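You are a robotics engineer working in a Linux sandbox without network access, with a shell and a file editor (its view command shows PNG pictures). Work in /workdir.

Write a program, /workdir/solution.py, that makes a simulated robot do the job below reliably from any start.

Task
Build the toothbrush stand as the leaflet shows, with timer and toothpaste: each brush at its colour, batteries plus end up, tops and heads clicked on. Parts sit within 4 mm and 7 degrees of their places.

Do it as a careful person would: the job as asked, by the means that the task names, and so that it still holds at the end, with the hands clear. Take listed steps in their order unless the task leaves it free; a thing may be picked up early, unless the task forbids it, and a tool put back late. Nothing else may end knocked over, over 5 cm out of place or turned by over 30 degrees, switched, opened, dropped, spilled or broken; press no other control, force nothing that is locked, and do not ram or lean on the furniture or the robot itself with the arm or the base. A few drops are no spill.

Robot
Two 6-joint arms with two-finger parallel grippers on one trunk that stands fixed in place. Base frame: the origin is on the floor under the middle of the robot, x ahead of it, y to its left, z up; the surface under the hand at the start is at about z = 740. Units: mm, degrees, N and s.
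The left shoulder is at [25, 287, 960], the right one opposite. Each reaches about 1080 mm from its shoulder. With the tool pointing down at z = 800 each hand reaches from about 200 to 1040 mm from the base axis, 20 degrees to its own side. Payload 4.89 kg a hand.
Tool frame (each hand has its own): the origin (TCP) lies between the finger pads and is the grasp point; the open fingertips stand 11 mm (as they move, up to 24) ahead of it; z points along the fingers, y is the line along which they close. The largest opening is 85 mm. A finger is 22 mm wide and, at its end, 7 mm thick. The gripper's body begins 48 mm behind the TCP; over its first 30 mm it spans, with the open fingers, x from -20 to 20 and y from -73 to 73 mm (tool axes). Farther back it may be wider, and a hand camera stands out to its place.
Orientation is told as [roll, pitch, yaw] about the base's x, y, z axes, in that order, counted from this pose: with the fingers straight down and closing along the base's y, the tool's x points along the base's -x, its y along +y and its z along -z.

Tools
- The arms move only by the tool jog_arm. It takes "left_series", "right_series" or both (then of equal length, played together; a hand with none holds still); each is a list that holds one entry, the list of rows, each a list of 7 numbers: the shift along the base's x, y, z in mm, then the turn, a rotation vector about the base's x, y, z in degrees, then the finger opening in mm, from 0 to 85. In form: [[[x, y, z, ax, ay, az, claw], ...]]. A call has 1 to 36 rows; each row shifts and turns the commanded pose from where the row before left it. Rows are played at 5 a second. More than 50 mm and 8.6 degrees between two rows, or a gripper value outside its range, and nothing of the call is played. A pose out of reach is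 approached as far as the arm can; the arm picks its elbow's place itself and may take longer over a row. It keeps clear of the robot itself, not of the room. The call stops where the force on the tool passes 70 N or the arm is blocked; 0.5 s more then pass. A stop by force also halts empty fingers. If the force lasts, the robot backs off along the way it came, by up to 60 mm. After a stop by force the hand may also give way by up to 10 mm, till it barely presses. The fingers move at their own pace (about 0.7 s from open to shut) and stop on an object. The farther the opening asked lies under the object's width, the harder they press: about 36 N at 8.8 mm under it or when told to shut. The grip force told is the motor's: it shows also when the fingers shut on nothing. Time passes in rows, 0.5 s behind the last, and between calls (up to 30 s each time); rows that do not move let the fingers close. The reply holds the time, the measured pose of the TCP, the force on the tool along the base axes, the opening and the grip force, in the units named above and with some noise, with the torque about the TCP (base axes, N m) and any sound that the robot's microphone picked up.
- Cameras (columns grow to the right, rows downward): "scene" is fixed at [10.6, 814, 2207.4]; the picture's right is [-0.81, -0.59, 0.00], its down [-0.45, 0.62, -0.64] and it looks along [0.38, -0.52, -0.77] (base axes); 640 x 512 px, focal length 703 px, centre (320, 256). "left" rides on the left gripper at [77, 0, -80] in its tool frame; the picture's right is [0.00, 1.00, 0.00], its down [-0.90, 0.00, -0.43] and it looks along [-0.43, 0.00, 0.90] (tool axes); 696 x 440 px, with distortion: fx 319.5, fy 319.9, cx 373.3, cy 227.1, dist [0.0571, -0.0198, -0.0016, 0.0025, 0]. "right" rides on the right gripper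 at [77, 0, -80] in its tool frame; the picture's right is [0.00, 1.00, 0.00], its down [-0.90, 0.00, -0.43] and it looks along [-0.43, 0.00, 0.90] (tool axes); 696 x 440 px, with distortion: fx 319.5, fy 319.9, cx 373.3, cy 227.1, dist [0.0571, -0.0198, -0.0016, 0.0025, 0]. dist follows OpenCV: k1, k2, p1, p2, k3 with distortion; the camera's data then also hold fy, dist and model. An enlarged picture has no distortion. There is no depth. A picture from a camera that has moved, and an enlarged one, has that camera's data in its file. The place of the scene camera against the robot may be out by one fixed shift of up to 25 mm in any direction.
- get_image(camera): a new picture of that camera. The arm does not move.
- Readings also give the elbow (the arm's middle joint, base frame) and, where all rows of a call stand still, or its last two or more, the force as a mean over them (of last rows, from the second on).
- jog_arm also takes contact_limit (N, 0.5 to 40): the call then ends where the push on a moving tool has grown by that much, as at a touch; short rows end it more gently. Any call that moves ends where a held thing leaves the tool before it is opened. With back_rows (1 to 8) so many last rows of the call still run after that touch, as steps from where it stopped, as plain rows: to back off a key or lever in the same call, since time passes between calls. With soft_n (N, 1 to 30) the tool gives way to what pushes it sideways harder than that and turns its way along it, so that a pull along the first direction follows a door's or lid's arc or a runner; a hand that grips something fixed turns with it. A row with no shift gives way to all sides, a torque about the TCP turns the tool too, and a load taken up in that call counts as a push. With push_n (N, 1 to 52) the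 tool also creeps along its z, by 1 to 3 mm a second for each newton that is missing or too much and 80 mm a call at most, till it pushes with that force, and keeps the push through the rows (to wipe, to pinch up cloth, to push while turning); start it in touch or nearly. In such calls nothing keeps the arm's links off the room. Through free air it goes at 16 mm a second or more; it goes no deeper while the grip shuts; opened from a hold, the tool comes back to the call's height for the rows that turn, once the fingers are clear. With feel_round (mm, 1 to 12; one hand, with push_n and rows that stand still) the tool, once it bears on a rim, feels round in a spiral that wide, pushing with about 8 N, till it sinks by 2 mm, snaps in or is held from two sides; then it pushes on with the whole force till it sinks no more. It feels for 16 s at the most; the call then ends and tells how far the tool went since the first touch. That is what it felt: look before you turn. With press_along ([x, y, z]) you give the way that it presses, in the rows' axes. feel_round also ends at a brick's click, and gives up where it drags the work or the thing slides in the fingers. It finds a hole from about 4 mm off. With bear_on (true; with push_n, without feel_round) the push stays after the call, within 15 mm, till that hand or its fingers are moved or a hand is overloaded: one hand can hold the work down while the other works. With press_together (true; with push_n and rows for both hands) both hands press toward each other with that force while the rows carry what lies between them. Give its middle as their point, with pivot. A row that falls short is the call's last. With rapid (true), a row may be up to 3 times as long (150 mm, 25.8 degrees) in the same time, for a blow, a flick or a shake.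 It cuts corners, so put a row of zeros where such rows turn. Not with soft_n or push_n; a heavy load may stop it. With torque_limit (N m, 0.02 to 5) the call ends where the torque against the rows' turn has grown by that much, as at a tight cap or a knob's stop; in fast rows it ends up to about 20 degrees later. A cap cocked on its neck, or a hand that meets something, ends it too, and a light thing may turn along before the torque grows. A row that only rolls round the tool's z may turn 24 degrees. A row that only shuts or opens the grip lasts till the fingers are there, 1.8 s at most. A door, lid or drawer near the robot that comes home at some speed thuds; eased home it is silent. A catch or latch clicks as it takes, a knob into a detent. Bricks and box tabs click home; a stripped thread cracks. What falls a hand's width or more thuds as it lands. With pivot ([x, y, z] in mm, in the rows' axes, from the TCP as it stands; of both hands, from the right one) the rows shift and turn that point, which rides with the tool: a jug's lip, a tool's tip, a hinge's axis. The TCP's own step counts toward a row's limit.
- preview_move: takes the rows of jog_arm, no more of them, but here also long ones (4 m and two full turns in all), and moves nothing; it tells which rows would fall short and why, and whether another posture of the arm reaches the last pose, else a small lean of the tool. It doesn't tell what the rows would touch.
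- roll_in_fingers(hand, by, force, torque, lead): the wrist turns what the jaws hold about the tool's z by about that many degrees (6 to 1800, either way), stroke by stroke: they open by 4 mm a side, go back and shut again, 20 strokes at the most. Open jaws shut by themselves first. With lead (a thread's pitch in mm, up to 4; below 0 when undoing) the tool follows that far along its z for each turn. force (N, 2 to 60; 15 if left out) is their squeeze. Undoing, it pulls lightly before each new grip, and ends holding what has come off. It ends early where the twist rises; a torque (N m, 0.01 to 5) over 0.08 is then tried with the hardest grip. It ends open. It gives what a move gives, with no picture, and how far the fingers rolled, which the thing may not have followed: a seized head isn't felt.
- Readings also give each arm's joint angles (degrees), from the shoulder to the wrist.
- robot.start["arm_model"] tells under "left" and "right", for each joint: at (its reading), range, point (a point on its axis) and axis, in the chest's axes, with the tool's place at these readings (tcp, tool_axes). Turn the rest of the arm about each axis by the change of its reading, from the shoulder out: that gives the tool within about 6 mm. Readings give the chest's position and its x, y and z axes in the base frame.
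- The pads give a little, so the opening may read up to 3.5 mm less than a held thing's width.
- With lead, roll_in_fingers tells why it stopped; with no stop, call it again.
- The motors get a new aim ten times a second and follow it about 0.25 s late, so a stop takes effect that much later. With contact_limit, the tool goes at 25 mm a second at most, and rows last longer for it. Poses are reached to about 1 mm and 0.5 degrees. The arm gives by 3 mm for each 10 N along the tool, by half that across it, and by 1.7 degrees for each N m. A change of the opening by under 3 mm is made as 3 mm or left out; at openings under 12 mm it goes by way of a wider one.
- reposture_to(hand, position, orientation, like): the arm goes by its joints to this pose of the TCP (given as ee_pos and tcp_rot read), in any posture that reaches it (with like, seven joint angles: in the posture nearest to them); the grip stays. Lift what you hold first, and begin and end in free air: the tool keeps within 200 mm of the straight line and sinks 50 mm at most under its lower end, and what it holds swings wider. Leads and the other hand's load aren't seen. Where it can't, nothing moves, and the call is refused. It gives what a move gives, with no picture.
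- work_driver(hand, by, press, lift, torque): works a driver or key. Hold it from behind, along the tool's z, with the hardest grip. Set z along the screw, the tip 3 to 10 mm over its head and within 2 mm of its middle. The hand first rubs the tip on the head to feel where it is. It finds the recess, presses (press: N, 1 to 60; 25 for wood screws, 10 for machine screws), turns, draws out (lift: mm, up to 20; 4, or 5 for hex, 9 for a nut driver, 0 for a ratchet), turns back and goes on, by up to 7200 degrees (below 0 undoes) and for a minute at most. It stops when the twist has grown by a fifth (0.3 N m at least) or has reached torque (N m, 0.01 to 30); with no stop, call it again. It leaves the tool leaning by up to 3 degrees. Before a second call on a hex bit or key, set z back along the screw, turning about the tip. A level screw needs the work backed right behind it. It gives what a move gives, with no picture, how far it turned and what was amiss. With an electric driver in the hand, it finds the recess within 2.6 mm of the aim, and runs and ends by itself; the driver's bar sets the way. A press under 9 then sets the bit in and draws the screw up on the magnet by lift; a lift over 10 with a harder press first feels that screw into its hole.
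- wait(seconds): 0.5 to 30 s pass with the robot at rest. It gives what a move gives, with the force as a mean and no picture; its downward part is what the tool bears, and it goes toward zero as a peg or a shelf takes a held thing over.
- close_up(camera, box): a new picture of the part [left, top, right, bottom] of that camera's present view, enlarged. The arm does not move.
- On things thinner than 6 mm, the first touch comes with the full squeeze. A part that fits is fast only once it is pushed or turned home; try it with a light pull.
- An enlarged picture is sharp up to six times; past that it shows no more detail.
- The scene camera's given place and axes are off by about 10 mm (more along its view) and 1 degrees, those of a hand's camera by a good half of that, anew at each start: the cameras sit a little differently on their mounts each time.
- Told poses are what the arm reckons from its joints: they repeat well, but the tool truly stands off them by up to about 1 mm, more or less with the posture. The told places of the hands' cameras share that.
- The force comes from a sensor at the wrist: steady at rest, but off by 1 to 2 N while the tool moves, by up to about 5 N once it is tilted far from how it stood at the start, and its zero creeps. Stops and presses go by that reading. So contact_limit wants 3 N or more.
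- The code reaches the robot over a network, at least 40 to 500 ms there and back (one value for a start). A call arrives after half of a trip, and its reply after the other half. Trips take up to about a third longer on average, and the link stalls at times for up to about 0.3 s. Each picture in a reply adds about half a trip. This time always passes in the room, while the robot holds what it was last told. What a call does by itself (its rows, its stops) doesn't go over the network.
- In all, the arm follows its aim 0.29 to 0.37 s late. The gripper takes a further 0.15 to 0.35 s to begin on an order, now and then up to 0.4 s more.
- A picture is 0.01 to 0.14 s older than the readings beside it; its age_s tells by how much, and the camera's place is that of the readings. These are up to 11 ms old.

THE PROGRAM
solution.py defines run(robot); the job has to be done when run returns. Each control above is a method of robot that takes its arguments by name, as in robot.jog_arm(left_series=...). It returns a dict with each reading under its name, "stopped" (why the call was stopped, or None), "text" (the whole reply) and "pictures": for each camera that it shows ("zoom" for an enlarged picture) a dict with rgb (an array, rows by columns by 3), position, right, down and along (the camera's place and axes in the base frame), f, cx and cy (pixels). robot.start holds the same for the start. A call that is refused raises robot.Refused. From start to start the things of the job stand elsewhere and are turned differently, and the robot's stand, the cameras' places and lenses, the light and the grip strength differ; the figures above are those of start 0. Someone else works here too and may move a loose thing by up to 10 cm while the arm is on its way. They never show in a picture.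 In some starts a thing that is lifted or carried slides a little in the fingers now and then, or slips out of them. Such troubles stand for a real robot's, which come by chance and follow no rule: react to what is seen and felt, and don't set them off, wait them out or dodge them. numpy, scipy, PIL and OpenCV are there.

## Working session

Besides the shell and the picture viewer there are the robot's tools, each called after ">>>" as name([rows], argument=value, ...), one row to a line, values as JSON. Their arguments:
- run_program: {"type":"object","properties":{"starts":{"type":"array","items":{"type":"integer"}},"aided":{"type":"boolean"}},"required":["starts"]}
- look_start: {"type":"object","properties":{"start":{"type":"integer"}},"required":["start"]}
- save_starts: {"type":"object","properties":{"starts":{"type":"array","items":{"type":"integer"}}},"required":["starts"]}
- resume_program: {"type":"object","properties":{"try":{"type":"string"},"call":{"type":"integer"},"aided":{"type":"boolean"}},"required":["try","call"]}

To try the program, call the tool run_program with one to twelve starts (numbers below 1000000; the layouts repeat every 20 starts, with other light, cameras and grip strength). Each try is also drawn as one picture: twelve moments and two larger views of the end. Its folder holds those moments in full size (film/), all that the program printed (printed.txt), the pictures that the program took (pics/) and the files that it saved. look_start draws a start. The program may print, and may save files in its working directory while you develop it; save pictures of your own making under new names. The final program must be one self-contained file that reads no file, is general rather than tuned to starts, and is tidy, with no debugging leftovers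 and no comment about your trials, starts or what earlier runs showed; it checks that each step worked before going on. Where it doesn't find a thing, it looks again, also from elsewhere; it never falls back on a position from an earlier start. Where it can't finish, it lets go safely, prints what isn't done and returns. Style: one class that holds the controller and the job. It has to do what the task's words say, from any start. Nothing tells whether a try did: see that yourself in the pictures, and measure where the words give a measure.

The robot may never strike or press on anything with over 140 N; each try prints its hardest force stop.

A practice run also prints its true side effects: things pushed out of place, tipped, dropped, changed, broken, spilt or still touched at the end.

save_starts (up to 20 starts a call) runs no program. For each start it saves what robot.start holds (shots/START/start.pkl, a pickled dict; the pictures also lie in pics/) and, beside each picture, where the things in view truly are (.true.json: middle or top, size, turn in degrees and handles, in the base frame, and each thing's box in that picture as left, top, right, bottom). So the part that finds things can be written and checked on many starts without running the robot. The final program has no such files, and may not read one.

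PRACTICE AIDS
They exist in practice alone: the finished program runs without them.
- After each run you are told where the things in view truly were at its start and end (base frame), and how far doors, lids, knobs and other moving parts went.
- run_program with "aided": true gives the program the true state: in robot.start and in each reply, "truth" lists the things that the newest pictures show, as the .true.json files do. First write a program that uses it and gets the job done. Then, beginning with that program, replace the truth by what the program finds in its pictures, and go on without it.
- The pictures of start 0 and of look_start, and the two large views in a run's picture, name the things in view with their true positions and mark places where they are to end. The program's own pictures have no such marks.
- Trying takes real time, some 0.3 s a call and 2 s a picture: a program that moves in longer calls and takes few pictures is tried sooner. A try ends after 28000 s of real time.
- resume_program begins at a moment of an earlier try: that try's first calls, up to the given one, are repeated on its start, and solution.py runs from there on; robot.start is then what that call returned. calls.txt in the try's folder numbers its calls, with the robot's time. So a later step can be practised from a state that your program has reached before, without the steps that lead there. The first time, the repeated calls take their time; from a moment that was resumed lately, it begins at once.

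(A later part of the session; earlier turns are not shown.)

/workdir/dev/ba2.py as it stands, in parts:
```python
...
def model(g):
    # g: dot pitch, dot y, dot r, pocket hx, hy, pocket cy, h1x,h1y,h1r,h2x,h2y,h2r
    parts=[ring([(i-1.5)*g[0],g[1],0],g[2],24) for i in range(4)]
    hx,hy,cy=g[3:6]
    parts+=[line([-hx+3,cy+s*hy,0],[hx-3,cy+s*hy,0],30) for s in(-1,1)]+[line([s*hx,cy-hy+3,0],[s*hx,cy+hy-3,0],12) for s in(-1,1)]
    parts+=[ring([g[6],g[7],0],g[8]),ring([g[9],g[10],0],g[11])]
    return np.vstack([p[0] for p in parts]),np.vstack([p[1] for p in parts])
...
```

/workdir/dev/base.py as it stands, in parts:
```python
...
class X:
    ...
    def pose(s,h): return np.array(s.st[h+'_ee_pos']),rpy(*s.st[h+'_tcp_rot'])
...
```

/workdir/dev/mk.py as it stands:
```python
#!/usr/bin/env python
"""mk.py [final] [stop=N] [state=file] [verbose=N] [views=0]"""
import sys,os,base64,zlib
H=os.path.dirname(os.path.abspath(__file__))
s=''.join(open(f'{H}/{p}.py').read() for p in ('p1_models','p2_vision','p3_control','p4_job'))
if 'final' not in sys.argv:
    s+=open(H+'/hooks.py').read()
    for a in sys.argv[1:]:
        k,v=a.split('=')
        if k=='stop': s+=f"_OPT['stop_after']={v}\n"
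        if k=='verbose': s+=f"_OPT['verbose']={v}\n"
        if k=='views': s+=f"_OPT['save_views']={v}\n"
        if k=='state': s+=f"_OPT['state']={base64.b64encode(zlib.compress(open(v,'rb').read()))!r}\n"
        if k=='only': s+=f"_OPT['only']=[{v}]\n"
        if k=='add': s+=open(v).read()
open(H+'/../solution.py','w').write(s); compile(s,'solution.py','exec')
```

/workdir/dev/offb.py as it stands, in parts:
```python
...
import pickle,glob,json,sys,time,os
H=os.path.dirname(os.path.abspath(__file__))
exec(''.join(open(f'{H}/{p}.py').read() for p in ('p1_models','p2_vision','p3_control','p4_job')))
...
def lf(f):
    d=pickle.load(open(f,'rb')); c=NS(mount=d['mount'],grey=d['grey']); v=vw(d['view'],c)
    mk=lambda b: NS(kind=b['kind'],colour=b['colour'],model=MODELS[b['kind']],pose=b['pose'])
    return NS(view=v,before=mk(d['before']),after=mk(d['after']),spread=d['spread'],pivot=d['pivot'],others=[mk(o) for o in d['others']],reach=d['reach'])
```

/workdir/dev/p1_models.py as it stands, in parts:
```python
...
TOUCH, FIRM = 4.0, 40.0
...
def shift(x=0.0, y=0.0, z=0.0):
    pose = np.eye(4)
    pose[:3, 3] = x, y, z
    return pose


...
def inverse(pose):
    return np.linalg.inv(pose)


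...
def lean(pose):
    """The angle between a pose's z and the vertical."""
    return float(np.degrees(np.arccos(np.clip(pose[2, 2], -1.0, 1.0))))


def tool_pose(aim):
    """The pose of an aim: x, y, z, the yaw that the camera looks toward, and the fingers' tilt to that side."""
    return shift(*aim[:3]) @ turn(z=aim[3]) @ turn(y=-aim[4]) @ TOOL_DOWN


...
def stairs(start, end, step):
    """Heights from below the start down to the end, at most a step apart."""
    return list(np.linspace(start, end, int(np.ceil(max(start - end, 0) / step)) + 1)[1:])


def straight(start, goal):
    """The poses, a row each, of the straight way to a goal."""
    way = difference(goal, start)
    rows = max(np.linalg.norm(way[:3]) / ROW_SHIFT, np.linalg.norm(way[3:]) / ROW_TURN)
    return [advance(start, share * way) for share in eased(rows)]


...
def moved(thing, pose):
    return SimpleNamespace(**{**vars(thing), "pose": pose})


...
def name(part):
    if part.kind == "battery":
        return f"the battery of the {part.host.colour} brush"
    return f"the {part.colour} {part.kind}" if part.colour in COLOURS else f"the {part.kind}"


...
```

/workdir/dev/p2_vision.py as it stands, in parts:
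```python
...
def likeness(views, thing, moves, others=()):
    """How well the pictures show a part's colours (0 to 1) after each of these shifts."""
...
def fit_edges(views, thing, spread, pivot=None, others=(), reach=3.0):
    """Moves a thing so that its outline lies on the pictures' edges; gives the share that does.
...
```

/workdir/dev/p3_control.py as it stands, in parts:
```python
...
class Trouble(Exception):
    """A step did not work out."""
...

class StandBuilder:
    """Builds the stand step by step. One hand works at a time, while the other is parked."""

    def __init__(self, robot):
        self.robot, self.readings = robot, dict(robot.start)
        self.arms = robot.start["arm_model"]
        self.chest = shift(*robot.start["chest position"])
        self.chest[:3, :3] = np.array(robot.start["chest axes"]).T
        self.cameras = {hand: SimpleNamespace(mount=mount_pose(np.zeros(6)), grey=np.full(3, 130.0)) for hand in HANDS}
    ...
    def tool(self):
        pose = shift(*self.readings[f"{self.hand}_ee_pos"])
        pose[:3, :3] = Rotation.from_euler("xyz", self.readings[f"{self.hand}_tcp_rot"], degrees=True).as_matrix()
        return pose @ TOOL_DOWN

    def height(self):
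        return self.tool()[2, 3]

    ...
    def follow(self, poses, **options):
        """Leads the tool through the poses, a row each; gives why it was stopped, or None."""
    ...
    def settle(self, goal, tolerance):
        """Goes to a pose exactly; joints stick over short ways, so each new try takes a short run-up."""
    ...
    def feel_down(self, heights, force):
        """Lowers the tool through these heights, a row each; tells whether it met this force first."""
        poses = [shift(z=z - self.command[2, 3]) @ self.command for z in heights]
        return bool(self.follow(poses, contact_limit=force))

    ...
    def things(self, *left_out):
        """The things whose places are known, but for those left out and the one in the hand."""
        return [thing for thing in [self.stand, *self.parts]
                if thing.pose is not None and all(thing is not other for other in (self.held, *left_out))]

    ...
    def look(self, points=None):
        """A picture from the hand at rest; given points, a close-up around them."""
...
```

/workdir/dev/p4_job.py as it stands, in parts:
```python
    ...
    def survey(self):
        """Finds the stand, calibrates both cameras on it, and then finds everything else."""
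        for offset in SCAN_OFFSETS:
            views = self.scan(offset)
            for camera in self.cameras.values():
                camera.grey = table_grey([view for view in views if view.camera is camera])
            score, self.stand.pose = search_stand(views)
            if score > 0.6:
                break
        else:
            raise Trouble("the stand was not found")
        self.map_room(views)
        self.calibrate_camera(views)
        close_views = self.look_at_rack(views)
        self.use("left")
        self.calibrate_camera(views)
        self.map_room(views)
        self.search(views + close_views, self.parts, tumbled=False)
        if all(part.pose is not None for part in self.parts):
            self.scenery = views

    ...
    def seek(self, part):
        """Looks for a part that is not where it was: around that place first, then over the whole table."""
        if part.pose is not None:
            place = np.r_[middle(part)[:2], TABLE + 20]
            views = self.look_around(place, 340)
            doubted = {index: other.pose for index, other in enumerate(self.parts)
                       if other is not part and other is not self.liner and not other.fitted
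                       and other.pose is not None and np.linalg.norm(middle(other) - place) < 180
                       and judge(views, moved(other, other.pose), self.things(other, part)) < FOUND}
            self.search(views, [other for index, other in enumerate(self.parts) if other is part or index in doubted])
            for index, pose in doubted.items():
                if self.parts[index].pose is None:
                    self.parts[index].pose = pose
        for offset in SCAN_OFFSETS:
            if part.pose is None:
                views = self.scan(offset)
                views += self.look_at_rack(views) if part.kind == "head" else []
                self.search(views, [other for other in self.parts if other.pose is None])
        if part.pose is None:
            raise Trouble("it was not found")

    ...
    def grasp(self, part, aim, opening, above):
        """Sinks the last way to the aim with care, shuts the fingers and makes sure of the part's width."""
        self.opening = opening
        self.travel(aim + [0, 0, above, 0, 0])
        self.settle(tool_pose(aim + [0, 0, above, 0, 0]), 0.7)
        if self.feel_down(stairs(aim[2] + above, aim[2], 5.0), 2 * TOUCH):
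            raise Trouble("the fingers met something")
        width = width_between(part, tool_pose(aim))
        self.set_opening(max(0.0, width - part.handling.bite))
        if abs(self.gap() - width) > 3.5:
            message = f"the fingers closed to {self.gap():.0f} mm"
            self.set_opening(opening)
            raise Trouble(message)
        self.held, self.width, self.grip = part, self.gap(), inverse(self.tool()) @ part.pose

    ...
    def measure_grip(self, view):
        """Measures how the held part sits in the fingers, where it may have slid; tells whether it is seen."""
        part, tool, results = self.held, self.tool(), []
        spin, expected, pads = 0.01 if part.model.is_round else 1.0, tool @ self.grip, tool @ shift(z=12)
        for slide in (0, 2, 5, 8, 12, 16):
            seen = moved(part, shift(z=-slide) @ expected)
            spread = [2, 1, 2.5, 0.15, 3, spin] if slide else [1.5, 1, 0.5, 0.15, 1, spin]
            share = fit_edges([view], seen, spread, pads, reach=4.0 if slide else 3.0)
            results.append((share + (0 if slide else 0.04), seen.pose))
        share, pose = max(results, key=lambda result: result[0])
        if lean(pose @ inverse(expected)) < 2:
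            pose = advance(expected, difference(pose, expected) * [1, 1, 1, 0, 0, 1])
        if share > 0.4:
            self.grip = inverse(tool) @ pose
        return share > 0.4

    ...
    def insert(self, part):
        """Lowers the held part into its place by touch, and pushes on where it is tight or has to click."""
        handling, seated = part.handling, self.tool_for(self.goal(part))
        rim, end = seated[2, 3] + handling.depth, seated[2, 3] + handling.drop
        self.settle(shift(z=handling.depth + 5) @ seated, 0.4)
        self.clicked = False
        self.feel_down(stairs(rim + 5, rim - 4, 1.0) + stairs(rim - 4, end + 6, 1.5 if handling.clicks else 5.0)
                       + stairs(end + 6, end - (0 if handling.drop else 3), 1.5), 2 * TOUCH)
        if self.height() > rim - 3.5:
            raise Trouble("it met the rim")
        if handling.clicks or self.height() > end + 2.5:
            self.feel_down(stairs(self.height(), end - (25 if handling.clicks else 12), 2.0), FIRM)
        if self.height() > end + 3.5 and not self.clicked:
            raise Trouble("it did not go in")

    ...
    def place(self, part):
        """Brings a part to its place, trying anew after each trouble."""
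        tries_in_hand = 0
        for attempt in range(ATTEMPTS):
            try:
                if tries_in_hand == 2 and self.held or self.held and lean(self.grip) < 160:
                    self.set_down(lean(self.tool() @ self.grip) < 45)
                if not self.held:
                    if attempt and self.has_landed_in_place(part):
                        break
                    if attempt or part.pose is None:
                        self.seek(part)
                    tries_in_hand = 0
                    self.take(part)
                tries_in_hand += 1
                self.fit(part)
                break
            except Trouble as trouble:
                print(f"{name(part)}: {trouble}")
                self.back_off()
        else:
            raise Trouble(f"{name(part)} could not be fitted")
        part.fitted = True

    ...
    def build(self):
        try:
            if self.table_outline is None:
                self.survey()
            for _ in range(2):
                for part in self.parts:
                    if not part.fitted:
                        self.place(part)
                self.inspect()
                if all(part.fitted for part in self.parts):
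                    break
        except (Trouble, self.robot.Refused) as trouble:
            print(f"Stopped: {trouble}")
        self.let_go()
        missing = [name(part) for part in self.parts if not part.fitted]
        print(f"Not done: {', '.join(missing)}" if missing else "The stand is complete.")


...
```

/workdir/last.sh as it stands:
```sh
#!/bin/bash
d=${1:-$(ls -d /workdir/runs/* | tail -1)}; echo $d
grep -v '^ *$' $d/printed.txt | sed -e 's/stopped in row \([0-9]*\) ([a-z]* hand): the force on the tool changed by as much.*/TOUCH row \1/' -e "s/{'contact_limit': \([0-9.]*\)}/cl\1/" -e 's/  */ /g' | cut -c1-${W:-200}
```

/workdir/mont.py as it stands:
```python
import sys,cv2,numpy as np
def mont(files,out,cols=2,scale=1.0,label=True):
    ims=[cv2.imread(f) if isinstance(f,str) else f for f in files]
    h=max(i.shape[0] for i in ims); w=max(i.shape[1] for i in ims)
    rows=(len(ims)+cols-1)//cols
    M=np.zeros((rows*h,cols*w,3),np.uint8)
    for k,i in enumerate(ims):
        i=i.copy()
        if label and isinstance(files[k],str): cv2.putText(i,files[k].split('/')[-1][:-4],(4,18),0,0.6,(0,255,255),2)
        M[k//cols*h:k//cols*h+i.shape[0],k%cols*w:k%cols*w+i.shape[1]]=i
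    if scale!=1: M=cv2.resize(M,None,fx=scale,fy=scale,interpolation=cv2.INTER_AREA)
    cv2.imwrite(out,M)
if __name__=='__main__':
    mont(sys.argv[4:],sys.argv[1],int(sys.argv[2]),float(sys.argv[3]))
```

View /tmp/m2.png

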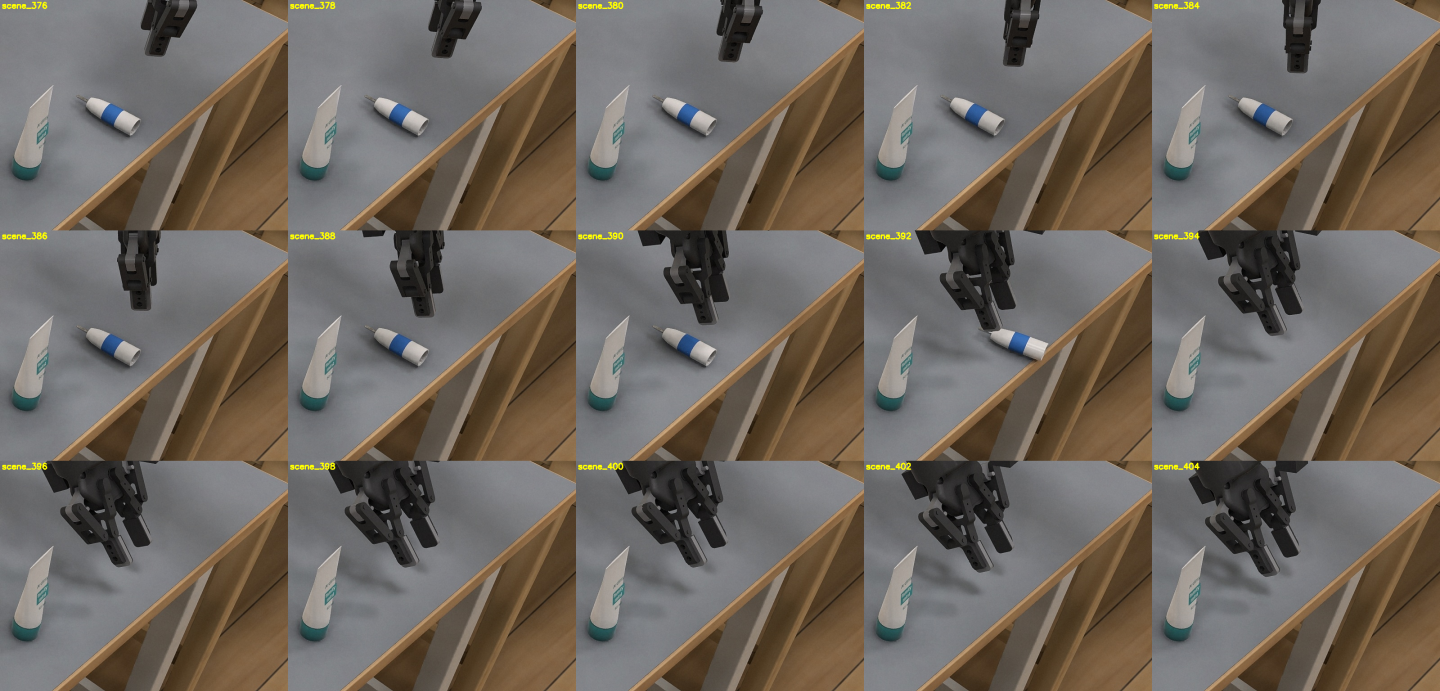

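```bash
cd /workdir; cat > /tmp/t2.py <<'E'
exec(open('/workdir/dev/offb.py').read().replace("os.path.dirname(os.path.abspath(__file__))","'/workdir/dev'"))
fs=sorted(glob.glob('/workdir/runs/0[12]*/f*measure_grip*.pkl'))
print(len(fs))
for f in fs:
    d=lf(f)
    if d.before.kind not in sys.argv[1:]: continue
    part=d.before; spin=0.01 if part.model.is_round else 1.0
    out=[]
    for slide in (0,2,5,8,12,16):
        seen=moved(part,shift(z=-slide)@part.pose)
        spread=[2,1,2.5,.15,3,spin] if slide else [1.5,1,.5,.15,1,spin]
        sh=fit_edges([d.view],seen,spread,d.pivot,reach=4.0 if slide else 3.0)
        lk=likeness([d.view],seen,np.zeros((1,3)))[0] if part.model.points is not None else 1
        out.append(f"{sh:.2f}/{lk:.2f}[{(seen.pose-part.pose)[2,3]:+.0f},{lean(seen.pose@inverse(part.pose)):.0f}]")
    print(f.split('/')[-2][:12].ljust(12),f.split('/')[-1][:4],part.kind[:5],' '.join(out))
E
python /tmp/t2.py timer paste head battery
```

```text
89
013_start7   f021 batte 0.98/0.73[-0,0] 0.92/0.73[-1,0] 0.88/0.72[-1,0] 0.51/0.16[-9,0] 0.56/0.06[-12,1] 0.53/0.08[-16,1]
013_start7   f026 batte 0.79/0.20[-1,1] 0.86/0.27[-1,3] 0.76/0.26[-1,1] 0.20/0.15[-8,0] 0.42/0.00[-15,0] 0.57/0.00[-15,0]
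015_start2   f021 batte 0.95/0.75[+0,0] 0.98/0.75[-0,1] 0.97/0.76[-2,1] 0.79/0.56[-6,2] 0.61/0.05[-13,0] 0.62/0.04[-14,0]
015_start2   f025 batte 0.92/0.81[+0,0] 0.94/0.81[+0,0] 0.94/0.81[-1,1] 0.68/0.52[-6,4] 0.59/0.07[-12,0] 0.58/0.07[-14,2]
015_start2   f029 batte 1.00/0.90[+0,0] 1.00/0.90[-0,0] 1.00/0.90[-1,1] 0.74/0.90[-4,1] 0.61/0.01[-12,1] 0.65/0.03[-15,1]
015_start2   f033 batte 0.91/0.86[+0,0] 0.96/0.87[-1,0] 0.99/0.87[-2,1] 0.69/0.28[-9,7] 0.61/0.07[-13,1] 0.61/0.02[-14,1]
018_start2   f009 batte 0.99/0.78[+0,0] 0.97/0.78[-0,0] 1.00/0.79[-1,1] 0.71/0.51[-6,4] 0.55/0.04[-12,0] 0.63/0.05[-14,0]
018_start2   f017 head 0.97/0.89[-0,0] 0.93/0.89[-1,0] 0.98/0.90[-3,0] 0.95/0.90[-4,0] 0.60/0.38[-10,3] 0.48/0.00[-15,1]
019_start5   f009 batte 0.99/0.51[+0,0] 1.00/0.51[-0,0] 0.99/0.50[-3,1] 0.79/0.13[-9,8] 0.61/0.12[-12,1] 0.63/0.13[-14,1]
019_start6   f009 batte 0.97/0.50[+0,0] 0.97/0.50[-0,0] 0.71/0.42[-4,3] 0.56/0.23[-8,0] 0.58/0.13[-11,2] 0.55/0.14[-14,2]
020_start101 f001 timer 0.65/0.90[-0,0] 0.74/0.90[-2,0] 0.62/0.98[-3,1] 0.47/0.74[-9,3] 0.53/0.52[-14,3] 0.52/0.52[-15,2]
020_start101 f005 paste 0.67/0.05[-0,1] 0.68/0.05[-3,2] 0.66/0.05[-4,2] 0.77/0.05[-4,2] 0.74/0.05[-5,2] 0.60/0.05[-11,2]
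020_start104 f001 timer 0.59/0.91[-1,0] 0.67/0.90[-2,1] 0.69/0.90[-2,1] 0.61/0.43[-10,3] 0.53/0.41[-15,2] 0.58/0.41[-13,2]
020_start104 f006 paste 0.45/0.01[-0,0] 0.54/0.01[-0,2] 0.47/0.01[-4,2] 0.46/0.01[-8,2] 0.46/0.01[-9,2] 0.41/0.01[-12,2]
020_start109 f001 timer 0.65/0.94[-0,0] 0.76/0.94[-2,0] 0.72/0.95[-2,0] 0.50/0.87[-4,0] 0.61/0.62[-10,3] 0.56/0.45[-14,1]
020_start109 f005 paste 0.55/0.18[+0,1] 0.68/0.14[+1,2] 0.66/0.14[-0,2] 0.50/0.16[-7,0] 0.52/0.18[-9,0] 0.49/0.16[-13,1]
020_start110 f001 timer 0.65/0.92[-0,0] 0.69/0.92[-1,0] 0.68/0.92[-1,0] 0.46/0.70[-11,3] 0.48/0.54[-12,3] 0.44/0.42[-16,2]
020_start110 f006 paste 0.49/0.19[-0,1] 0.58/0.14[+0,2] 0.53/0.18[-4,2] 0.52/0.18[-6,1] 0.44/0.13[-11,1] 0.42/0.14[-12,1]
020_start112 f001 timer 0.71/0.93[-0,0] 0.69/0.93[-1,1] 0.70/0.93[-1,1] 0.54/0.66[-9,3] 0.56/0.62[-11,3] 0.52/0.46[-14,1]
020_start112 f006 paste 0.60/0.17[+0,1] 0.68/0.16[+1,2] 0.72/0.16[+0,2] 0.70/0.16[-1,2] 0.49/0.21[-6,1] 0.57/0.14[-13,1]
020_start113 f001 timer 0.59/0.91[-0,1] 0.63/0.91[-1,1] 0.69/0.99[-2,0] 0.62/0.57[-8,5] 0.46/0.43[-14,1] 0.51/0.43[-15,0]
020_start113 f009 paste 0.81/0.03[+0,1] 0.77/0.04[+1,2] 0.76/0.04[+1,2] 0.78/0.04[-0,2] 0.59/0.03[-6,1] 0.46/0.03[-13,0]
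020_start115 f001 timer 0.70/1.00[-0,1] 0.78/1.00[-2,1] 0.73/0.92[-2,0] 0.60/0.62[-8,4] 0.58/0.54[-12,3] 0.50/0.44[-15,1]
020_start115 f007 paste 0.60/0.00[+0,2] 0.61/0.00[+1,2] 0.59/0.00[-1,3] 0.59/0.00[-2,2] 0.39/0.00[-10,1] 0.42/0.00[-15,0]
020_start116 f001 timer 0.65/0.93[-0,0] 0.75/0.92[-2,1] 0.64/1.00[-3,0] 0.54/0.68[-12,3] 0.54/0.56[-13,3] 0.55/0.48[-16,1]
020_start116 f005 paste 0.70/0.03[+0,2] 0.71/0.03[+2,2] 0.63/0.03[-6,2] 0.58/0.03[-6,2] 0.64/0.03[-8,1] 0.60/0.02[-11,0]
021_start2   f021 batte 0.92/0.75[+0,1] 1.00/0.75[+0,1] 0.97/0.77[-1,1] 0.56/0.20[-8,2] 0.57/0.06[-12,0] 0.59/0.06[-14,1]
021_start2   f025 batte 0.96/0.88[+0,1] 0.96/0.87[+0,1] 0.95/0.88[-2,1] 0.65/0.59[-7,4] 0.58/0.06[-13,1] 0.60/0.06[-14,3]
021_start2   f029 batte 0.94/0.84[+0,0] 0.95/0.84[+0,1] 0.95/0.84[-2,1] 0.65/0.61[-8,4] 0.55/0.05[-13,0] 0.59/0.07[-15,1]
021_start2   f033 batte 0.94/0.89[+0,1] 1.00/0.90[-0,1] 0.98/0.90[-2,1] 0.69/0.16[-9,7] 0.74/0.02[-11,7] 0.58/0.04[-15,2]
021_start2   f059 head 0.98/0.88[-0,0] 0.98/0.89[-1,0] 0.97/0.89[-2,0] 0.98/0.90[-4,0] 0.90/0.81[-6,0] 0.38/0.00[-16,1]
021_start2   f063 head 0.96/0.89[+0,0] 0.97/0.89[-0,0] 0.93/0.89[-2,0] 0.93/0.90[-3,0] 0.82/0.81[-5,1] 0.34/0.00[-15,1]
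021_start2   f067 head 0.98/0.83[-0,1] 0.99/0.83[-2,1] 0.99/0.84[-3,1] 0.97/0.83[-5,1] 0.88/0.77[-7,1] 0.79/0.70[-10,1]
021_start2   f071 head 0.97/0.84[-0,0] 0.98/0.84[-1,0] 0.96/0.84[-2,0] 0.97/0.84[-4,0] 0.89/0.74[-6,0] 0.36/0.00[-16,1]
021_start2   f075 timer 0.64/0.99[-0,1] 0.62/0.99[-1,0] 0.66/0.99[-2,0] 0.70/0.56[-10,4] 0.50/0.44[-11,1] 0.62/0.57[-15,4]
021_start5   f021 batte 1.00/0.47[+0,0] 1.00/0.48[-0,0] 0.97/0.49[-3,0] 0.82/0.14[-9,8] 0.60/0.19[-10,3] 0.57/0.09[-13,1]
021_start5   f025 batte 1.00/0.49[+0,0] 0.99/0.49[-1,0] 1.00/0.49[-2,0] 0.78/0.31[-10,6] 0.62/0.12[-12,2] 0.67/0.12[-15,1]
021_start5   f029 batte 1.00/0.93[+0,0] 1.00/0.93[-0,0] 1.00/0.93[-2,0] 0.82/0.11[-8,8] 0.62/0.11[-12,1] 0.64/0.11[-14,1]
021_start5   f033 batte 0.85/0.92[-0,0] 0.93/0.92[-1,0] 0.94/0.93[-3,1] 0.89/0.93[-4,1] 0.62/0.02[-13,2] 0.61/0.03[-15,2]
```

```bash
cd /workdir; for d in runs/021_start2 runs/021_start5; do W=170 ./last.sh $d | grep -B2 INSERT | grep -v '^--' | grep -v '^ f0' | sed -e 's/t[0-9.]* [lr] n[0-9]* d\[ 0. 0. [-0-9. ]*\]//' | awk '/INSERT/{print prev " " $0} {prev=$0}' | cut -c1-190; done
```

```text
 #78  cl8.0 -> [525.0, -99.2, 790.3] [0.1, 0.1, 88.8] F[-0.7, -1.1, 2.7] o40.0/47.6   INSERT liner None left -1.0 False
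 #94  cl8.0 -> [526.0, -17.1, 804.6] [0.0, 0.0, -0.7] F[-1.3, -0.8, 1.1] o22.8/47.5 TOUCH row 19  INSERT barrel red left -0.0 False
 #110  cl8.0 -> [524.7, -72.3, 804.6] [-0.1, -0.2, 44.4] F[-1.0, -0.4, 5.6] o22.8/47.6   INSERT barrel yellow left -0.8 False
 #129  cl8.0 -> [523.9, -127.2, 804.9] [0.1, 0.1, 44.3] F[-1.5, 0.6, 5.5] o22.4/47.8   INSERT barrel green left -0.7 False
 #144  cl8.0 -> [523.2, -182.2, 804.9] [0.0, 0.0, 44.0] F[-1.0, 0.2, 4.8] o22.8/47.6   INSERT barrel blue left -1.3 False
 #159  cl8.0 -> [525.9, -17.6, 834.9] [0.1, -0.2, -0.9] F[-0.8, 0.3, 1.0] o14.0/47.7   INSERT battery purple left -0.3 False
 #177  cl8.0 -> [524.8, -72.7, 834.5] [-0.3, 0.2, -0.7] F[-0.9, -0.9, 0.3] o14.0/48.1   INSERT battery purple left -0.5 False
 #199  cl8.0 -> [522.9, -127.1, 834.4] [0.3, -0.1, -1.1] F[-0.4, -0.3, 0.5] o14.0/47.4   INSERT battery purple left -0.2 False
 #218  cl8.0 -> [522.5, -182.4, 835.0] [-0.2, 0.0, -0.3] F[-0.8, -0.6, 0.8] o13.6/47.6   INSERT battery purple left -0.6 False
 #241  cl40.0 -> [527.4, -16.0, 834.0] [0.1, -0.4, 14.2] F[-2.4, -2.3, 40.9] o22.8/47.7 heard: snap   INSERT top red left -7.2 True
 #276  cl40.0 -> [526.6, -70.8, 834.1] [-0.1, -0.7, 74.6] F[-4.4, -1.0, 39.8] o22.8/47.8 heard: snap   INSERT top yellow left -7.3 True
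 #311  cl40.0 -> [525.1, -126.1, 834.2] [-0.3, -0.2, 74.1] F[-3.4, -0.8, 40.8] o22.8/47.0 heard: snap   INSERT top green left -7.0 True
 #347  cl40.0 -> [525.3, -182.1, 834.3] [0.1, -0.4, -45.5] F[-2.5, -2.2, 40.6] o22.8/48.1 heard: snap   INSERT top blue left -7.5 True
 #366  cl40.0 -> [526.9, -16.5, 937.2] [0.0, -0.3, -0.9] F[-0.1, 0.3, 2.9] o10.4/47.7 heard: snap TOUCH row 14  INSERT head red left -1.1 True
 #382  cl40.0 -> [525.9, -72.2, 937.6] [-0.1, -0.4, -1.2] F[-0.2, 0.9, 3.2] o10.4/48.1 heard: snap TOUCH row 15  INSERT head yellow left -0.8 True
 #399  cl40.0 -> [528.6, -126.9, 937.3] [-0.2, -0.2, -0.4] F[-0.8, 0.1, 2.1] o10.4/47.2 heard: snap TOUCH row 14  INSERT head green left -1.5 True
 #417  cl40.0 -> [525.4, -182.0, 937.0] [0.0, -0.1, -1.4] F[-0.2, 0.8, 1.8] o10.4/47.9 heard: snap TOUCH row 14  INSERT head blue left -1.6 True
 #434  cl40.0 -> [529.3, 39.5, 843.7] [0.4, 2.7, -60.7] F[-0.5, -9.7, 29.0] o24.4/28.0   INSERT timer orange left 2.0 False
 #78  cl8.0 -> [632.5, -86.2, 790.7] [0.0, 0.2, -89.5] F[0.2, 0.4, -1.1] o40.0/46.2 TOUCH row 17  INSERT liner None left 0.5 False
 #94  cl8.0 -> [633.5, -168.9, 802.1] [-0.1, 0.0, 0.8] F[0.3, 0.1, 2.7] o22.1/47.1   INSERT barrel red left -1.6 False
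 #109  cl8.0 -> [632.5, -114.4, 804.6] [0.1, 0.0, 45.5] F[0.5, 0.2, 1.3] o22.1/47.2 TOUCH row 19  INSERT barrel yellow left 0.7 False
 #124  cl8.0 -> [632.1, -58.7, 804.6] [0.2, 0.0, -44.5] F[0.2, 0.2, 1.0] o22.4/46.9 TOUCH row 19  INSERT barrel green left 0.7 False
 #139  cl8.0 -> [631.1, -3.8, 804.2] [0.1, 0.1, -44.0] F[-0.9, 1.4, 7.0] o22.4/46.6   INSERT barrel blue left 0.7 False
 #156  cl8.0 -> [633.2, -169.2, 833.2] [0.3, 0.3, 0.9] F[0.7, -0.2, -0.1] o14.0/46.7   INSERT battery purple left -0.6 False
 #176  cl8.0 -> [633.1, -114.0, 832.7] [-0.1, 0.0, 0.8] F[0.3, -0.3, 0.0] o14.0/46.6   INSERT battery purple left 0.2 False
 #194  cl8.0 -> [631.7, -59.2, 833.3] [-0.1, -0.1, 0.3] F[0.3, 0.0, 0.4] o14.0/46.9   INSERT battery purple left -0.1 False
 #214  cl8.0 -> [630.3, -3.4, 835.6] [-0.3, 0.1, 0.3] F[0.4, -0.1, 0.1] o14.0/46.9   INSERT battery purple left -0.3 False
 #269  cl40.0 -> [634.8, -168.6, 834.6] [-0.1, -0.7, 15.7] F[0.9, 0.4, 2.9] o22.4/46.9 heard: snap TOUCH row 14  INSERT top red left -5.0 True
 #306  cl40.0 -> [634.1, -113.6, 837.4] [-0.1, -0.4, -44.0] F[0.1, -0.7, -1.0] o22.9/46.9 heard: snap TOUCH row 13  INSERT top yellow left -1.9 True
 #361  cl40.0 -> [633.0, -58.0, 834.5] [0.3, -0.2, -44.0] F[0.4, 0.2, 3.6] o22.9/47.1 heard: snap TOUCH row 14  INSERT top green left -5.5 True
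```

```bash
cd /workdir/dev; python - <<'E'
s=open('p4_job.py').read()
def rep(a,b):
    global s
    assert s.count(a)==1,a
    s=s.replace(a,b)
rep('''            share = fit_edges([view], seen, spread, pads, reach=4.0 if slide else 3.0)
            results.append((share + (0 if slide else 0.04), seen.pose))
        share, pose = max(results, key=lambda result: result[0])
''','''            share = fit_edges([view], seen, spread, pads, reach=4.0 if slide else 3.0)
            colours = 0.0 if part is self.liner else likeness([view], seen, np.zeros((1, 3)))[0]
            results.append((share + 0.5 * colours - (0.05 + 0.003 * slide) * bool(slide), share, seen.pose))
        _, share, pose = max(results, key=lambda result: result[0])
''')
rep('''        if handling.clicks or self.height() > end + 2.5:
            self.feel_down(stairs(self.height(), end - (25 if handling.clicks else 12), 2.0), FIRM)
        if self.height() > end + 3.5 and not self.clicked:
''','''        if handling.clicks:
            self.feel_down(stairs(self.height(), end - 25, 2.0), FIRM)
        elif self.height() > end + 2.5:
            self.feel_down(stairs(self.height(), end - 10, 1.0), 3 * TOUCH)
        reached = self.height()
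        if reached > self.command[2, 3] + 4:
            self.follow(straight(self.command, self.tool()))
        if reached > end + 3.5 and not self.clicked:
''')
rep('''        self.settle(tool_pose(aim + [0, 0, above, 0, 0]), 0.7)
''','''        self.settle(tool_pose(aim + [0, 0, above, 0, 0]), 0.7)
        if fit_edges([self.look()], moved(part, part.pose), [1, 1, 0.5, 0.5, 0.5, 1], others=self.things(part)) < 0.35:
            raise Trouble("it is no longer there")
''')
rep('''        if part.pose is None:
            raise Trouble("it was not found")
''','''        if part.pose is None:
            raise DeadEnd(f"{name(part)} was not found")
''')
rep('''raise Trouble(f"{name(part)} could not be fitted")''','''raise DeadEnd(f"{name(part)} could not be fitted")''')
rep('''raise Trouble("the stand was not found")''','''raise DeadEnd("the stand was not found")''')
rep('''except (Trouble, self.robot.Refused) as trouble:
            print(f"Stopped''','''except (Trouble, DeadEnd, self.robot.Refused) as trouble:
            print(f"Stopped''')
open('p4_job.py','w').write(s)
s=open('p3_control.py').read()
rep('''class StandBuilder:''','''class DeadEnd(Exception):
    """The job cannot go on."""


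class StandBuilder:''')
open('p3_control.py','w').write(s)
E
python mk.py only=17,18
```

```text
(no output)
```

>>> run_program(starts=[101,104,109,113], aided=true)

```text
start 101: the program ran to its end; ended at 194 s after 107 calls; force stops 0; side effects: none; picture: runs/025_start101/film.png
truly, at the start (base frame, mm): stone stand middle [560.0, -17.0, 753.0], turned -88.0 degrees; white liner middle [398.0, 19.0, 756.0], turned 94.0 degrees; red brush barrel middle [401.0, 317.0, 769.0], turned 169.0 degrees; brush battery middle [542.0, 218.0, 765.0], turned -115.0 degrees; yellow brush barrel middle [443.0, 234.0, 769.0], turned 6.0 degrees; brush battery middle [372.0, 177.0, 765.0], turned 178.0 degrees; green brush barrel middle [640.0, 56.0, 769.0], turned -134.0 degrees; brush battery middle [394.0, 253.0, 765.0], turned 44.0 degrees; blue brush barrel middle [466.0, 14.0, 769.0], turned 156.0 degrees; brush battery middle [630.0, 479.0, 765.0], turned -24.0 degrees; sand timer middle [433.0, 185.0, 782.0], turned 127.0 degrees; mint toothpaste middle [401.0, -226.0, 800.0], turned 162.0 degrees; red motor top middle [446.0, -312.0, 751.0], turned -111.0 degrees; red brush head middle [647.0, -409.0, 789.0], turned -88.0 degrees; yellow motor top middle [464.0, -551.0, 751.0], turned 152.0 degrees; yellow brush head middle [646.0, -365.0, 789.0], turned -88.0 degrees
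truly, at the end (base frame, mm): stone stand middle [560.0, -17.0, 753.0], turned -88.0 degrees; white liner middle [398.0, 19.0, 756.0], turned 94.0 degrees; red brush barrel middle [401.0, 317.0, 769.0], turned 169.0 degrees; brush battery middle [542.0, 218.0, 765.0], turned -115.0 degrees; yellow brush barrel middle [443.0, 234.0, 769.0], turned 6.0 degrees; brush battery middle [372.0, 177.0, 765.0], turned 178.0 degrees; green brush barrel middle [640.0, 56.0, 769.0], turned -134.0 degrees; brush battery middle [394.0, 253.0, 765.0], turned 44.0 degrees; blue brush barrel middle [466.0, 14.0, 769.0], turned 156.0 degrees; brush battery middle [630.0, 479.0, 765.0], turned -24.0 degrees; mint toothpaste middle [566.0, -161.0, 806.0], turned 92.0 degrees; red motor top middle [446.0, -312.0, 751.0], turned -111.0 degrees; yellow motor top middle [464.0, -551.0, 751.0], turned 152.0 degrees; green motor top middle [532.0, -300.0, 751.0], turned 8.0 degrees; blue brush head middle [644.0, -277.0, 789.0], turned -88.0 degrees; peg holder middle [648.0, -343.0, 753.0], turned -88.0 degrees

start 104: the program ran to its end; ended at 266 s after 126 calls; force stops 0; side effects: none; picture: runs/025_start104/film.png
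truly, at the start (base frame, mm): stone stand middle [497.0, -89.0, 753.0], turned -86.0 degrees; white liner middle [393.0, -140.0, 756.0], turned 92.0 degrees; red brush barrel middle [623.0, 387.0, 769.0], turned 53.0 degrees; brush battery middle [514.0, 298.0, 765.0], turned -164.0 degrees; yellow brush barrel middle [756.0, 159.0, 769.0], turned 149.0 degrees; brush battery middle [400.0, 252.0, 765.0], turned -70.0 degrees; green brush barrel middle [323.0, -58.0, 769.0], turned -166.0 degrees; brush battery middle [609.0, -13.0, 765.0], turned -67.0 degrees; blue brush barrel middle [702.0, 200.0, 769.0], turned 77.0 degrees; brush battery middle [653.0, 1.0, 765.0], turned -106.0 degrees; sand timer middle [533.0, 246.0, 782.0], turned 108.0 degrees; mint toothpaste middle [361.0, -361.0, 800.0], turned 49.0 degrees; red motor top middle [505.0, -419.0, 751.0], turned -133.0 degrees; red brush head middle [660.0, -481.0, 789.0], turned -58.0 degrees; yellow motor top middle [568.0, -564.0, 751.0], turned 21.0 degrees; yellow brush head middle [637.0, -444.0, 789.0], turned -58.0 degrees
truly, at the end (base frame, mm): stone stand middle [497.0, -89.0, 753.0], turned -86.0 degrees; white liner middle [393.0, -140.0, 756.0], turned 92.0 degrees; red brush barrel middle [623.0, 387.0, 769.0], turned 53.0 degrees; brush battery middle [514.0, 298.0, 765.0], turned -164.0 degrees; yellow brush barrel middle [756.0, 159.0, 769.0], turned 149.0 degrees; brush battery middle [400.0, 252.0, 765.0], turned -70.0 degrees; green brush barrel middle [323.0, -58.0, 769.0], turned -166.0 degrees; brush battery middle [609.0, -13.0, 765.0], turned -67.0 degrees; blue brush barrel middle [702.0, 200.0, 769.0], turned 77.0 degrees; brush battery middle [653.0, 1.0, 765.0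], turned -106.0 degrees; sand timer middle [486.0, 54.0, 788.0], turned 112.0 degrees; mint toothpaste middle [509.0, -231.0, 806.0], turned 94.0 degrees; red motor top middle [505.0, -419.0, 751.0], turned -133.0 degrees; red brush head middle [660.0, -481.0, 789.0], turned -58.0 degrees; yellow motor top middle [568.0, -564.0, 751.0], turned 21.0 degrees; green motor top middle [494.0, -328.0, 751.0], turned 167.0 degrees

start 109: the program ran to its end; ended at 184 s after 104 calls; force stops 0; side effects: none; picture: runs/025_start109/film.png
truly, at the start (base frame, mm): stone stand middle [543.0, -5.0, 753.0], turned -90.0 degrees; white liner middle [425.0, -81.0, 756.0], turned -69.0 degrees; red brush barrel middle [687.0, 175.0, 769.0], turned -66.0 degrees; brush battery middle [552.0, 234.0, 765.0], turned 136.0 degrees; yellow brush barrel middle [514.0, 311.0, 769.0], turned -27.0 degrees; brush battery middle [691.0, -8.0, 765.0], turned 59.0 degrees; green brush barrel middle [449.0, 206.0, 769.0], turned -114.0 degrees; brush battery middle [614.0, 75.0, 765.0], turned -4.0 degrees; blue brush barrel middle [533.0, 453.0, 769.0], turned -12.0 degrees; brush battery middle [762.0, 353.0, 765.0], turned 127.0 degrees; sand timer middle [367.0, 236.0, 782.0], turned 177.0 degrees; mint toothpaste middle [394.0, -347.0, 800.0], turned 171.0 degrees; red motor top middle [595.0, -316.0, 751.0], turned -106.0 degrees; red brush head middle [660.0, -418.0, 789.0], turned -89.0 degrees; yellow motor top middle [464.0, -493.0, 751.0], turned -40.0 degrees; yellow brush head middle [659.0, -374.0, 789.0], turned -89.0 degrees
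truly, at the end (base frame, mm): stone stand middle [543.0, -5.0, 753.0], turned -90.0 degrees; white liner middle [425.0, -81.0, 756.0], turned -69.0 degrees; red brush barrel middle [687.0, 175.0, 769.0], turned -66.0 degrees; brush battery middle [552.0, 234.0, 765.0], turned 136.0 degrees; yellow brush barrel middle [514.0, 311.0, 769.0], turned -27.0 degrees; brush battery middle [691.0, -8.0, 765.0], turned 59.0 degrees; green brush barrel middle [449.0, 206.0, 769.0], turned -114.0 degrees; brush battery middle [614.0, 75.0, 765.0], turned -4.0 degrees; blue brush barrel middle [533.0, 453.0, 769.0], turned -12.0 degrees; brush battery middle [762.0, 353.0, 765.0], turned 127.0 degrees; sand timer middle [543.0, 138.0, 788.0], turned 177.0 degrees; mint toothpaste middle [544.0, -149.0, 806.0], turned -90.0 degrees; red brush head middle [660.0, -418.0, 789.0], turned -89.0 degrees; yellow motor top middle [464.0, -493.0, 751.0], turned -40.0 degrees; yellow brush head middle [659.0, -374.0, 789.0], turned -89.0 degrees; green motor top middle [473.0, -252.0, 751.0], turned -10.0 degrees

start 113: the program ran to its end; ended at 196 s after 104 calls; force stops 0; side effects: none; picture: runs/025_start113/film.png
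truly, at the start (base frame, mm): stone stand middle [467.0, -24.0, 753.0], turned -88.0 degrees; white liner middle [366.0, -34.0, 756.0], turned -96.0 degrees; red brush barrel middle [369.0, 113.0, 769.0], turned -37.0 degrees; brush battery middle [525.0, 199.0, 765.0], turned -40.0 degrees; yellow brush barrel middle [310.0, 164.0, 769.0], turned 10.0 degrees; brush battery middle [362.0, 153.0, 765.0], turned -85.0 degrees; green brush barrel middle [417.0, 331.0, 769.0], turned 140.0 degrees; brush battery middle [428.0, 243.0, 765.0], turned 21.0 degrees; blue brush barrel middle [590.0, 16.0, 769.0], turned 68.0 degrees; brush battery middle [465.0, 413.0, 765.0], turned 3.0 degrees; sand timer middle [306.0, 22.0, 782.0], turned 95.0 degrees; mint toothpaste middle [412.0, -249.0, 800.0], turned 31.0 degrees; red motor top middle [522.0, -388.0, 751.0], turned 177.0 degrees; red brush head middle [626.0, -454.0, 789.0], turned -87.0 degrees; yellow motor top middle [463.0, -546.0, 751.0], turned 67.0 degrees; yellow brush head middle [624.0, -410.0, 789.0], turned -87.0 degrees
truly, at the end (base frame, mm): stone stand middle [467.0, -24.0, 753.0], turned -88.0 degrees; white liner middle [366.0, -34.0, 756.0], turned -96.0 degrees; red brush barrel middle [369.0, 113.0, 769.0], turned -37.0 degrees; brush battery middle [525.0, 199.0, 765.0], turned -40.0 degrees; yellow brush barrel middle [310.0, 164.0, 769.0], turned 10.0 degrees; brush battery middle [362.0, 153.0, 765.0], turned -85.0 degrees; green brush barrel middle [417.0, 331.0, 769.0], turned 140.0 degrees; brush battery middle [428.0, 243.0, 765.0], turned 21.0 degrees; blue brush barrel middle [590.0, 16.0, 769.0], turned 68.0 degrees; brush battery middle [465.0, 413.0, 765.0], turned 3.0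 degrees; sand timer middle [462.0, 119.0, 788.0], turned 97.0 degrees; mint toothpaste middle [471.0, -167.0, 806.0], turned 90.0 degrees; red motor top middle [522.0, -388.0, 751.0], turned 177.0 degrees; yellow motor top middle [463.0, -546.0, 751.0], turned 67.0 degrees; yellow brush head middle [624.0, -410.0, 789.0], turned -87.0 degrees; green motor top middle [548.0, -264.0, 751.0], turned 123.0 degrees
```

```bash
cd /workdir; for d in runs/025_*; do W=200 ./last.sh $d | awk '/== take/{f=1} f' | grep -v '^ #' | grep -v measure_both | sed -e 's/ at \[[^]]*\]//' ; done; python mont.py /tmp/m.png 3 0.8 runs/025_start104/f*paste*.jpg runs/025_start101/f*paste*.jpg
```

```text
== take timer orange call 69 t 115.8 wall 117
 f000_confirm_timer_orange share 0.69 moved [-0.02 -0.02 -0. 0. -0. 0. ] vs truth [0.57 0.82 0.5 ] yaw 0.0/127.0 tilt 0.0/0
 f001_grasp_timer_orange share 0.80 moved [ 0.08 -0.09 -0.2 -0.15 -0.02 0. ] vs truth [0.64 0.84 0.29] yaw 0.0/127.0 tilt 0.1/0
 f002_measure_grip_timer_orange share 0.60 moved [ 0.34 0.31 -0.54 -0.04 -0.05 -0. ] vs truth [ 0.72 0.73 -0.94] yaw -27.7/101.0 tilt 0.2/0
 grip True [-1.18 0.22 86.3 ] axis [ -0.1 0.1 -57.3] x [-49.63 -28.65 0.04]
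 INSERT timer orange left -2.1 False
 f004_is_in_place_timer_orange share 0.74 moved [-0.96 -0.52 -0. -0. -0. 0. ] vs truth [-0.47 1.11 0.68] yaw -87.6/102.0 tilt 0.0/0
== take paste teal call 87 t 157.5 wall 150
 f005_confirm_paste_teal share 0.74 moved [-0.01 0. 0. 0. 0. 0.02] vs truth [ 1.11 -1.03 0. ] yaw 160.8/162.0 tilt 0.0/0
 f006_grasp_paste_teal share 0.65 moved [-0.44 -0.06 0.15 0.13 0.38 0.21] vs truth [ 1.07 -1.24 0.15] yaw 161.0/162.0 tilt 0.4/0
 f007_measure_grip_paste_teal share 0.60 moved [ 0.1 1.07 0.27 1.15 -0.05 -1.45] vs truth [ 0.65 -2.16 0.55] yaw 91.0/92.0 tilt 1.2/0
 grip True [ 1.38 0.23 128.17] axis [ 0.1 -0.2 -57.3] x [57.3 0.33 0.1 ]
 INSERT paste teal left 1.7 False
 f009_is_in_place_paste_teal share 0.72 moved [-0.39 -0.99 0. -0. -0. -1.6 ] vs truth [ 0.04 -0.94 0.2 ] yaw -89.5/92.0 tilt 0.0/0
stopped early
wall 179 
== take timer orange call 69 t 133.0 wall 125
 f000_confirm_timer_orange share 0.74 moved [-0.01 0. -0. 0. -0. -0. ] vs truth [-0.97 -0.01 0.5 ] yaw 0.0/108.0 tilt 0.0/0
 f001_grasp_timer_orange share 0.77 moved [ 0.2 -0.16 -0.38 0. -0.21 0. ] vs truth [-0.93 -0.17 0.12] yaw 0.0/108.0 tilt 0.2/0
 f002_measure_grip_timer_orange share 0.68 moved [ 1.78 0.29 -0.21 0.23 -1.54 0. ] vs truth [-0.34 0.59 -0.02] yaw 4.5/113.0 tilt 1.3/0
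 grip True [-1.28 0.04 84.1 ] axis [ -0.1 -0. -57.3] x [-57.3 -0.18 0.1 ]
 INSERT timer orange left 0.7 False
 f004_is_in_place_timer_orange share 0.77 moved [-0.68 -0.03 -0. -0. -0. 0. ] vs truth [-1.19 0.05 -0.02] yaw -85.4/112.0 tilt 0.0/0
== take paste teal call 86 t 178.5 wall 161
 f005_confirm_paste_teal share 0.77 moved [-0.01 0.04 0. -0. -0. 0.21] vs truth [-0.65 -1.1 0. ] yaw 49.0/49.0 tilt 0.0/0
 f006_grasp_paste_teal share 0.60 moved [ 0.34 0.18 0.13 0.21 0.05 -0.69] vs truth [-0.25 -1.14 0.13] yaw 48.3/49.0 tilt 0.2/0
the paste: it slipped out of the fingers
 found past tea 357,-360
== take paste teal call 106 t 223.5 wall 195
 f007_confirm_paste_teal share 0.73 moved [ 0.01 -0.01 0. -0. -0. -0.14] vs truth [-0.97 -0.18 0.23] yaw 48.3/48.0 tilt 0.0/0
 f008_grasp_paste_teal share 0.63 moved [ 0. -0.03 0.09 0.09 0.17 -0.9 ] vs truth [-0.79 -0.3 0.32] yaw 47.4/48.0 tilt 0.2/0
 f009_measure_grip_paste_teal share 0.53 moved [ 0.05 0.35 0.25 0.75 0.17 -0.04] vs truth [ 0.31 -1.79 0.17] yaw 94.4/94.0 tilt 0.7/0
 grip True [ 1.19 0.23 129.23] axis [ -0.2 -0.2 -57.3] x [57.3 0.3 -0.2]
 INSERT paste teal left 1.5 False
 f011_is_in_place_paste_teal share 0.72 moved [ 0.01 -0.58 0. 0. -0. -0.35] vs truth [-0.44 -1.37 -0.48] yaw -85.9/94.0 tilt 0.0/0
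stopped early
wall 230 
== take timer orange call 69 t 111.4 wall 111
 f000_confirm_timer_orange share 0.74 moved [ 0.01 -0. -0. -0. -0. 0. ] vs truth [0.14 0.37 0.5 ] yaw 0.0/177.0 tilt 0.0/0
 f001_grasp_timer_orange share 0.78 moved [-0.08 -0. -0.18 -0.01 0.12 0. ] vs truth [0.16 0.38 0.32] yaw 0.0/177.0 tilt 0.1/0
 f002_measure_grip_timer_orange share 0.74 moved [ 0.42 -0.09 -0.3 -0.06 0.08 -0. ] vs truth [ 0.73 0.13 -0.1 ] yaw 0.0/177.0 tilt 0.1/0
 grip True [-0.07 0.03 85.1 ] axis [ -0.2 -0.1 -57.3] x [-57.3 0.11 0.2 ]
 INSERT timer orange left -1.5 False
 f004_is_in_place_timer_orange share 0.77 moved [-0.37 -0.27 -0. -0. -0. 0. ] vs truth [-0.35 0.06 1.87] yaw -90.0/177.0 tilt 0.0/0
== take paste teal call 86 t 151.7 wall 141
 f005_confirm_paste_teal share 0.64 moved [-0.08 -0.01 0. -0. 0. 0.2 ] vs truth [1.05 0.17 0. ] yaw 170.2/171.0 tilt 0.0/0
 f006_grasp_paste_teal share 0.65 moved [-0.22 0.42 0.31 0.21 0.49 -0.04] vs truth [1.34 0.38 0.31] yaw 170.2/171.0 tilt 0.5/0
 f007_measure_grip_paste_teal share 0.72 moved [-0.06 -0.79 0.14 -0.63 0.08 -1.12] vs truth [0.41 1.25 0.34] yaw -91.2/-91.0 tilt 0.6/0
 grip True [ 0.81 -0.18 129.06] axis [ -0. 0. -57.3] x [57.29 0.9 -0. ]
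 INSERT paste teal left -1.6 False
 f009_is_in_place_paste_teal share 0.79 moved [ 0.43 -0.37 0. -0. 0. 0.26] vs truth [-0.33 0.6 1.63] yaw -89.7/-90.0 tilt 0.0/0
stopped early
wall 170 
== take timer orange call 69 t 118.0 wall 121
 f000_confirm_timer_orange share 0.67 moved [-0.01 0. 0. -0. -0. 0. ] vs truth [-0.13 -0.06 0.5 ] yaw 0.0/95.0 tilt 0.0/0
 f001_grasp_timer_orange share 0.74 moved [-0.06 -0.3 -0.03 -0.05 -0.05 -0. ] vs truth [-0.23 -0.33 0.48] yaw 0.0/95.0 tilt 0.1/0
 f002_measure_grip_timer_orange share 0.67 moved [ 1.76 0.62 -0.62 -0.04 -0.89 -0. ] vs truth [ 1.77 0.42 -0.62] yaw 1.9/97.0 tilt 0.9/0
 grip True [-1.7 0.29 85.12] axis [ 0.1 0. -57.3] x [-57.3 0.01 -0.1 ]
 INSERT timer orange left -2.1 False
 f004_is_in_place_timer_orange share 0.72 moved [-0.85 0.2 -0. -0. -0. 0. ] vs truth [-0.43 0.03 1.81] yaw -88.2/97.0 tilt 0.0/0
== take paste teal call 86 t 158.9 wall 152
 f005_confirm_paste_teal share 0.77 moved [ 0.01 -0. 0. -0. -0. 0.02] vs truth [-0.77 0.07 0. ] yaw 30.3/31.0 tilt 0.0/0
 f006_grasp_paste_teal share 0.77 moved [-0.12 -0.03 0.21 0.04 -0.01 0.24] vs truth [-0.9 0. 0.21] yaw 30.5/31.0 tilt 0.0/0
 f007_measure_grip_paste_teal share 0.69 moved [0.42 0.78 0.35 0.91 0.18 1.18] vs truth [ 0.37 -1.75 0.54] yaw 92.5/90.0 tilt 0.9/0
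 grip True [ 1.62 -1.05 128.38] axis [ -0.2 0.2 -57.3] x [57.28 -1.52 -0.21]
 INSERT paste teal left 0.3 False
 f009_is_in_place_paste_teal share 0.73 moved [-0.81 -0.97 -0. -0. -0. -2.82] vs truth [ 0.04 -0.91 1.22] yaw -91.0/90.0 tilt 0.0/0
stopped early
wall 181 
```

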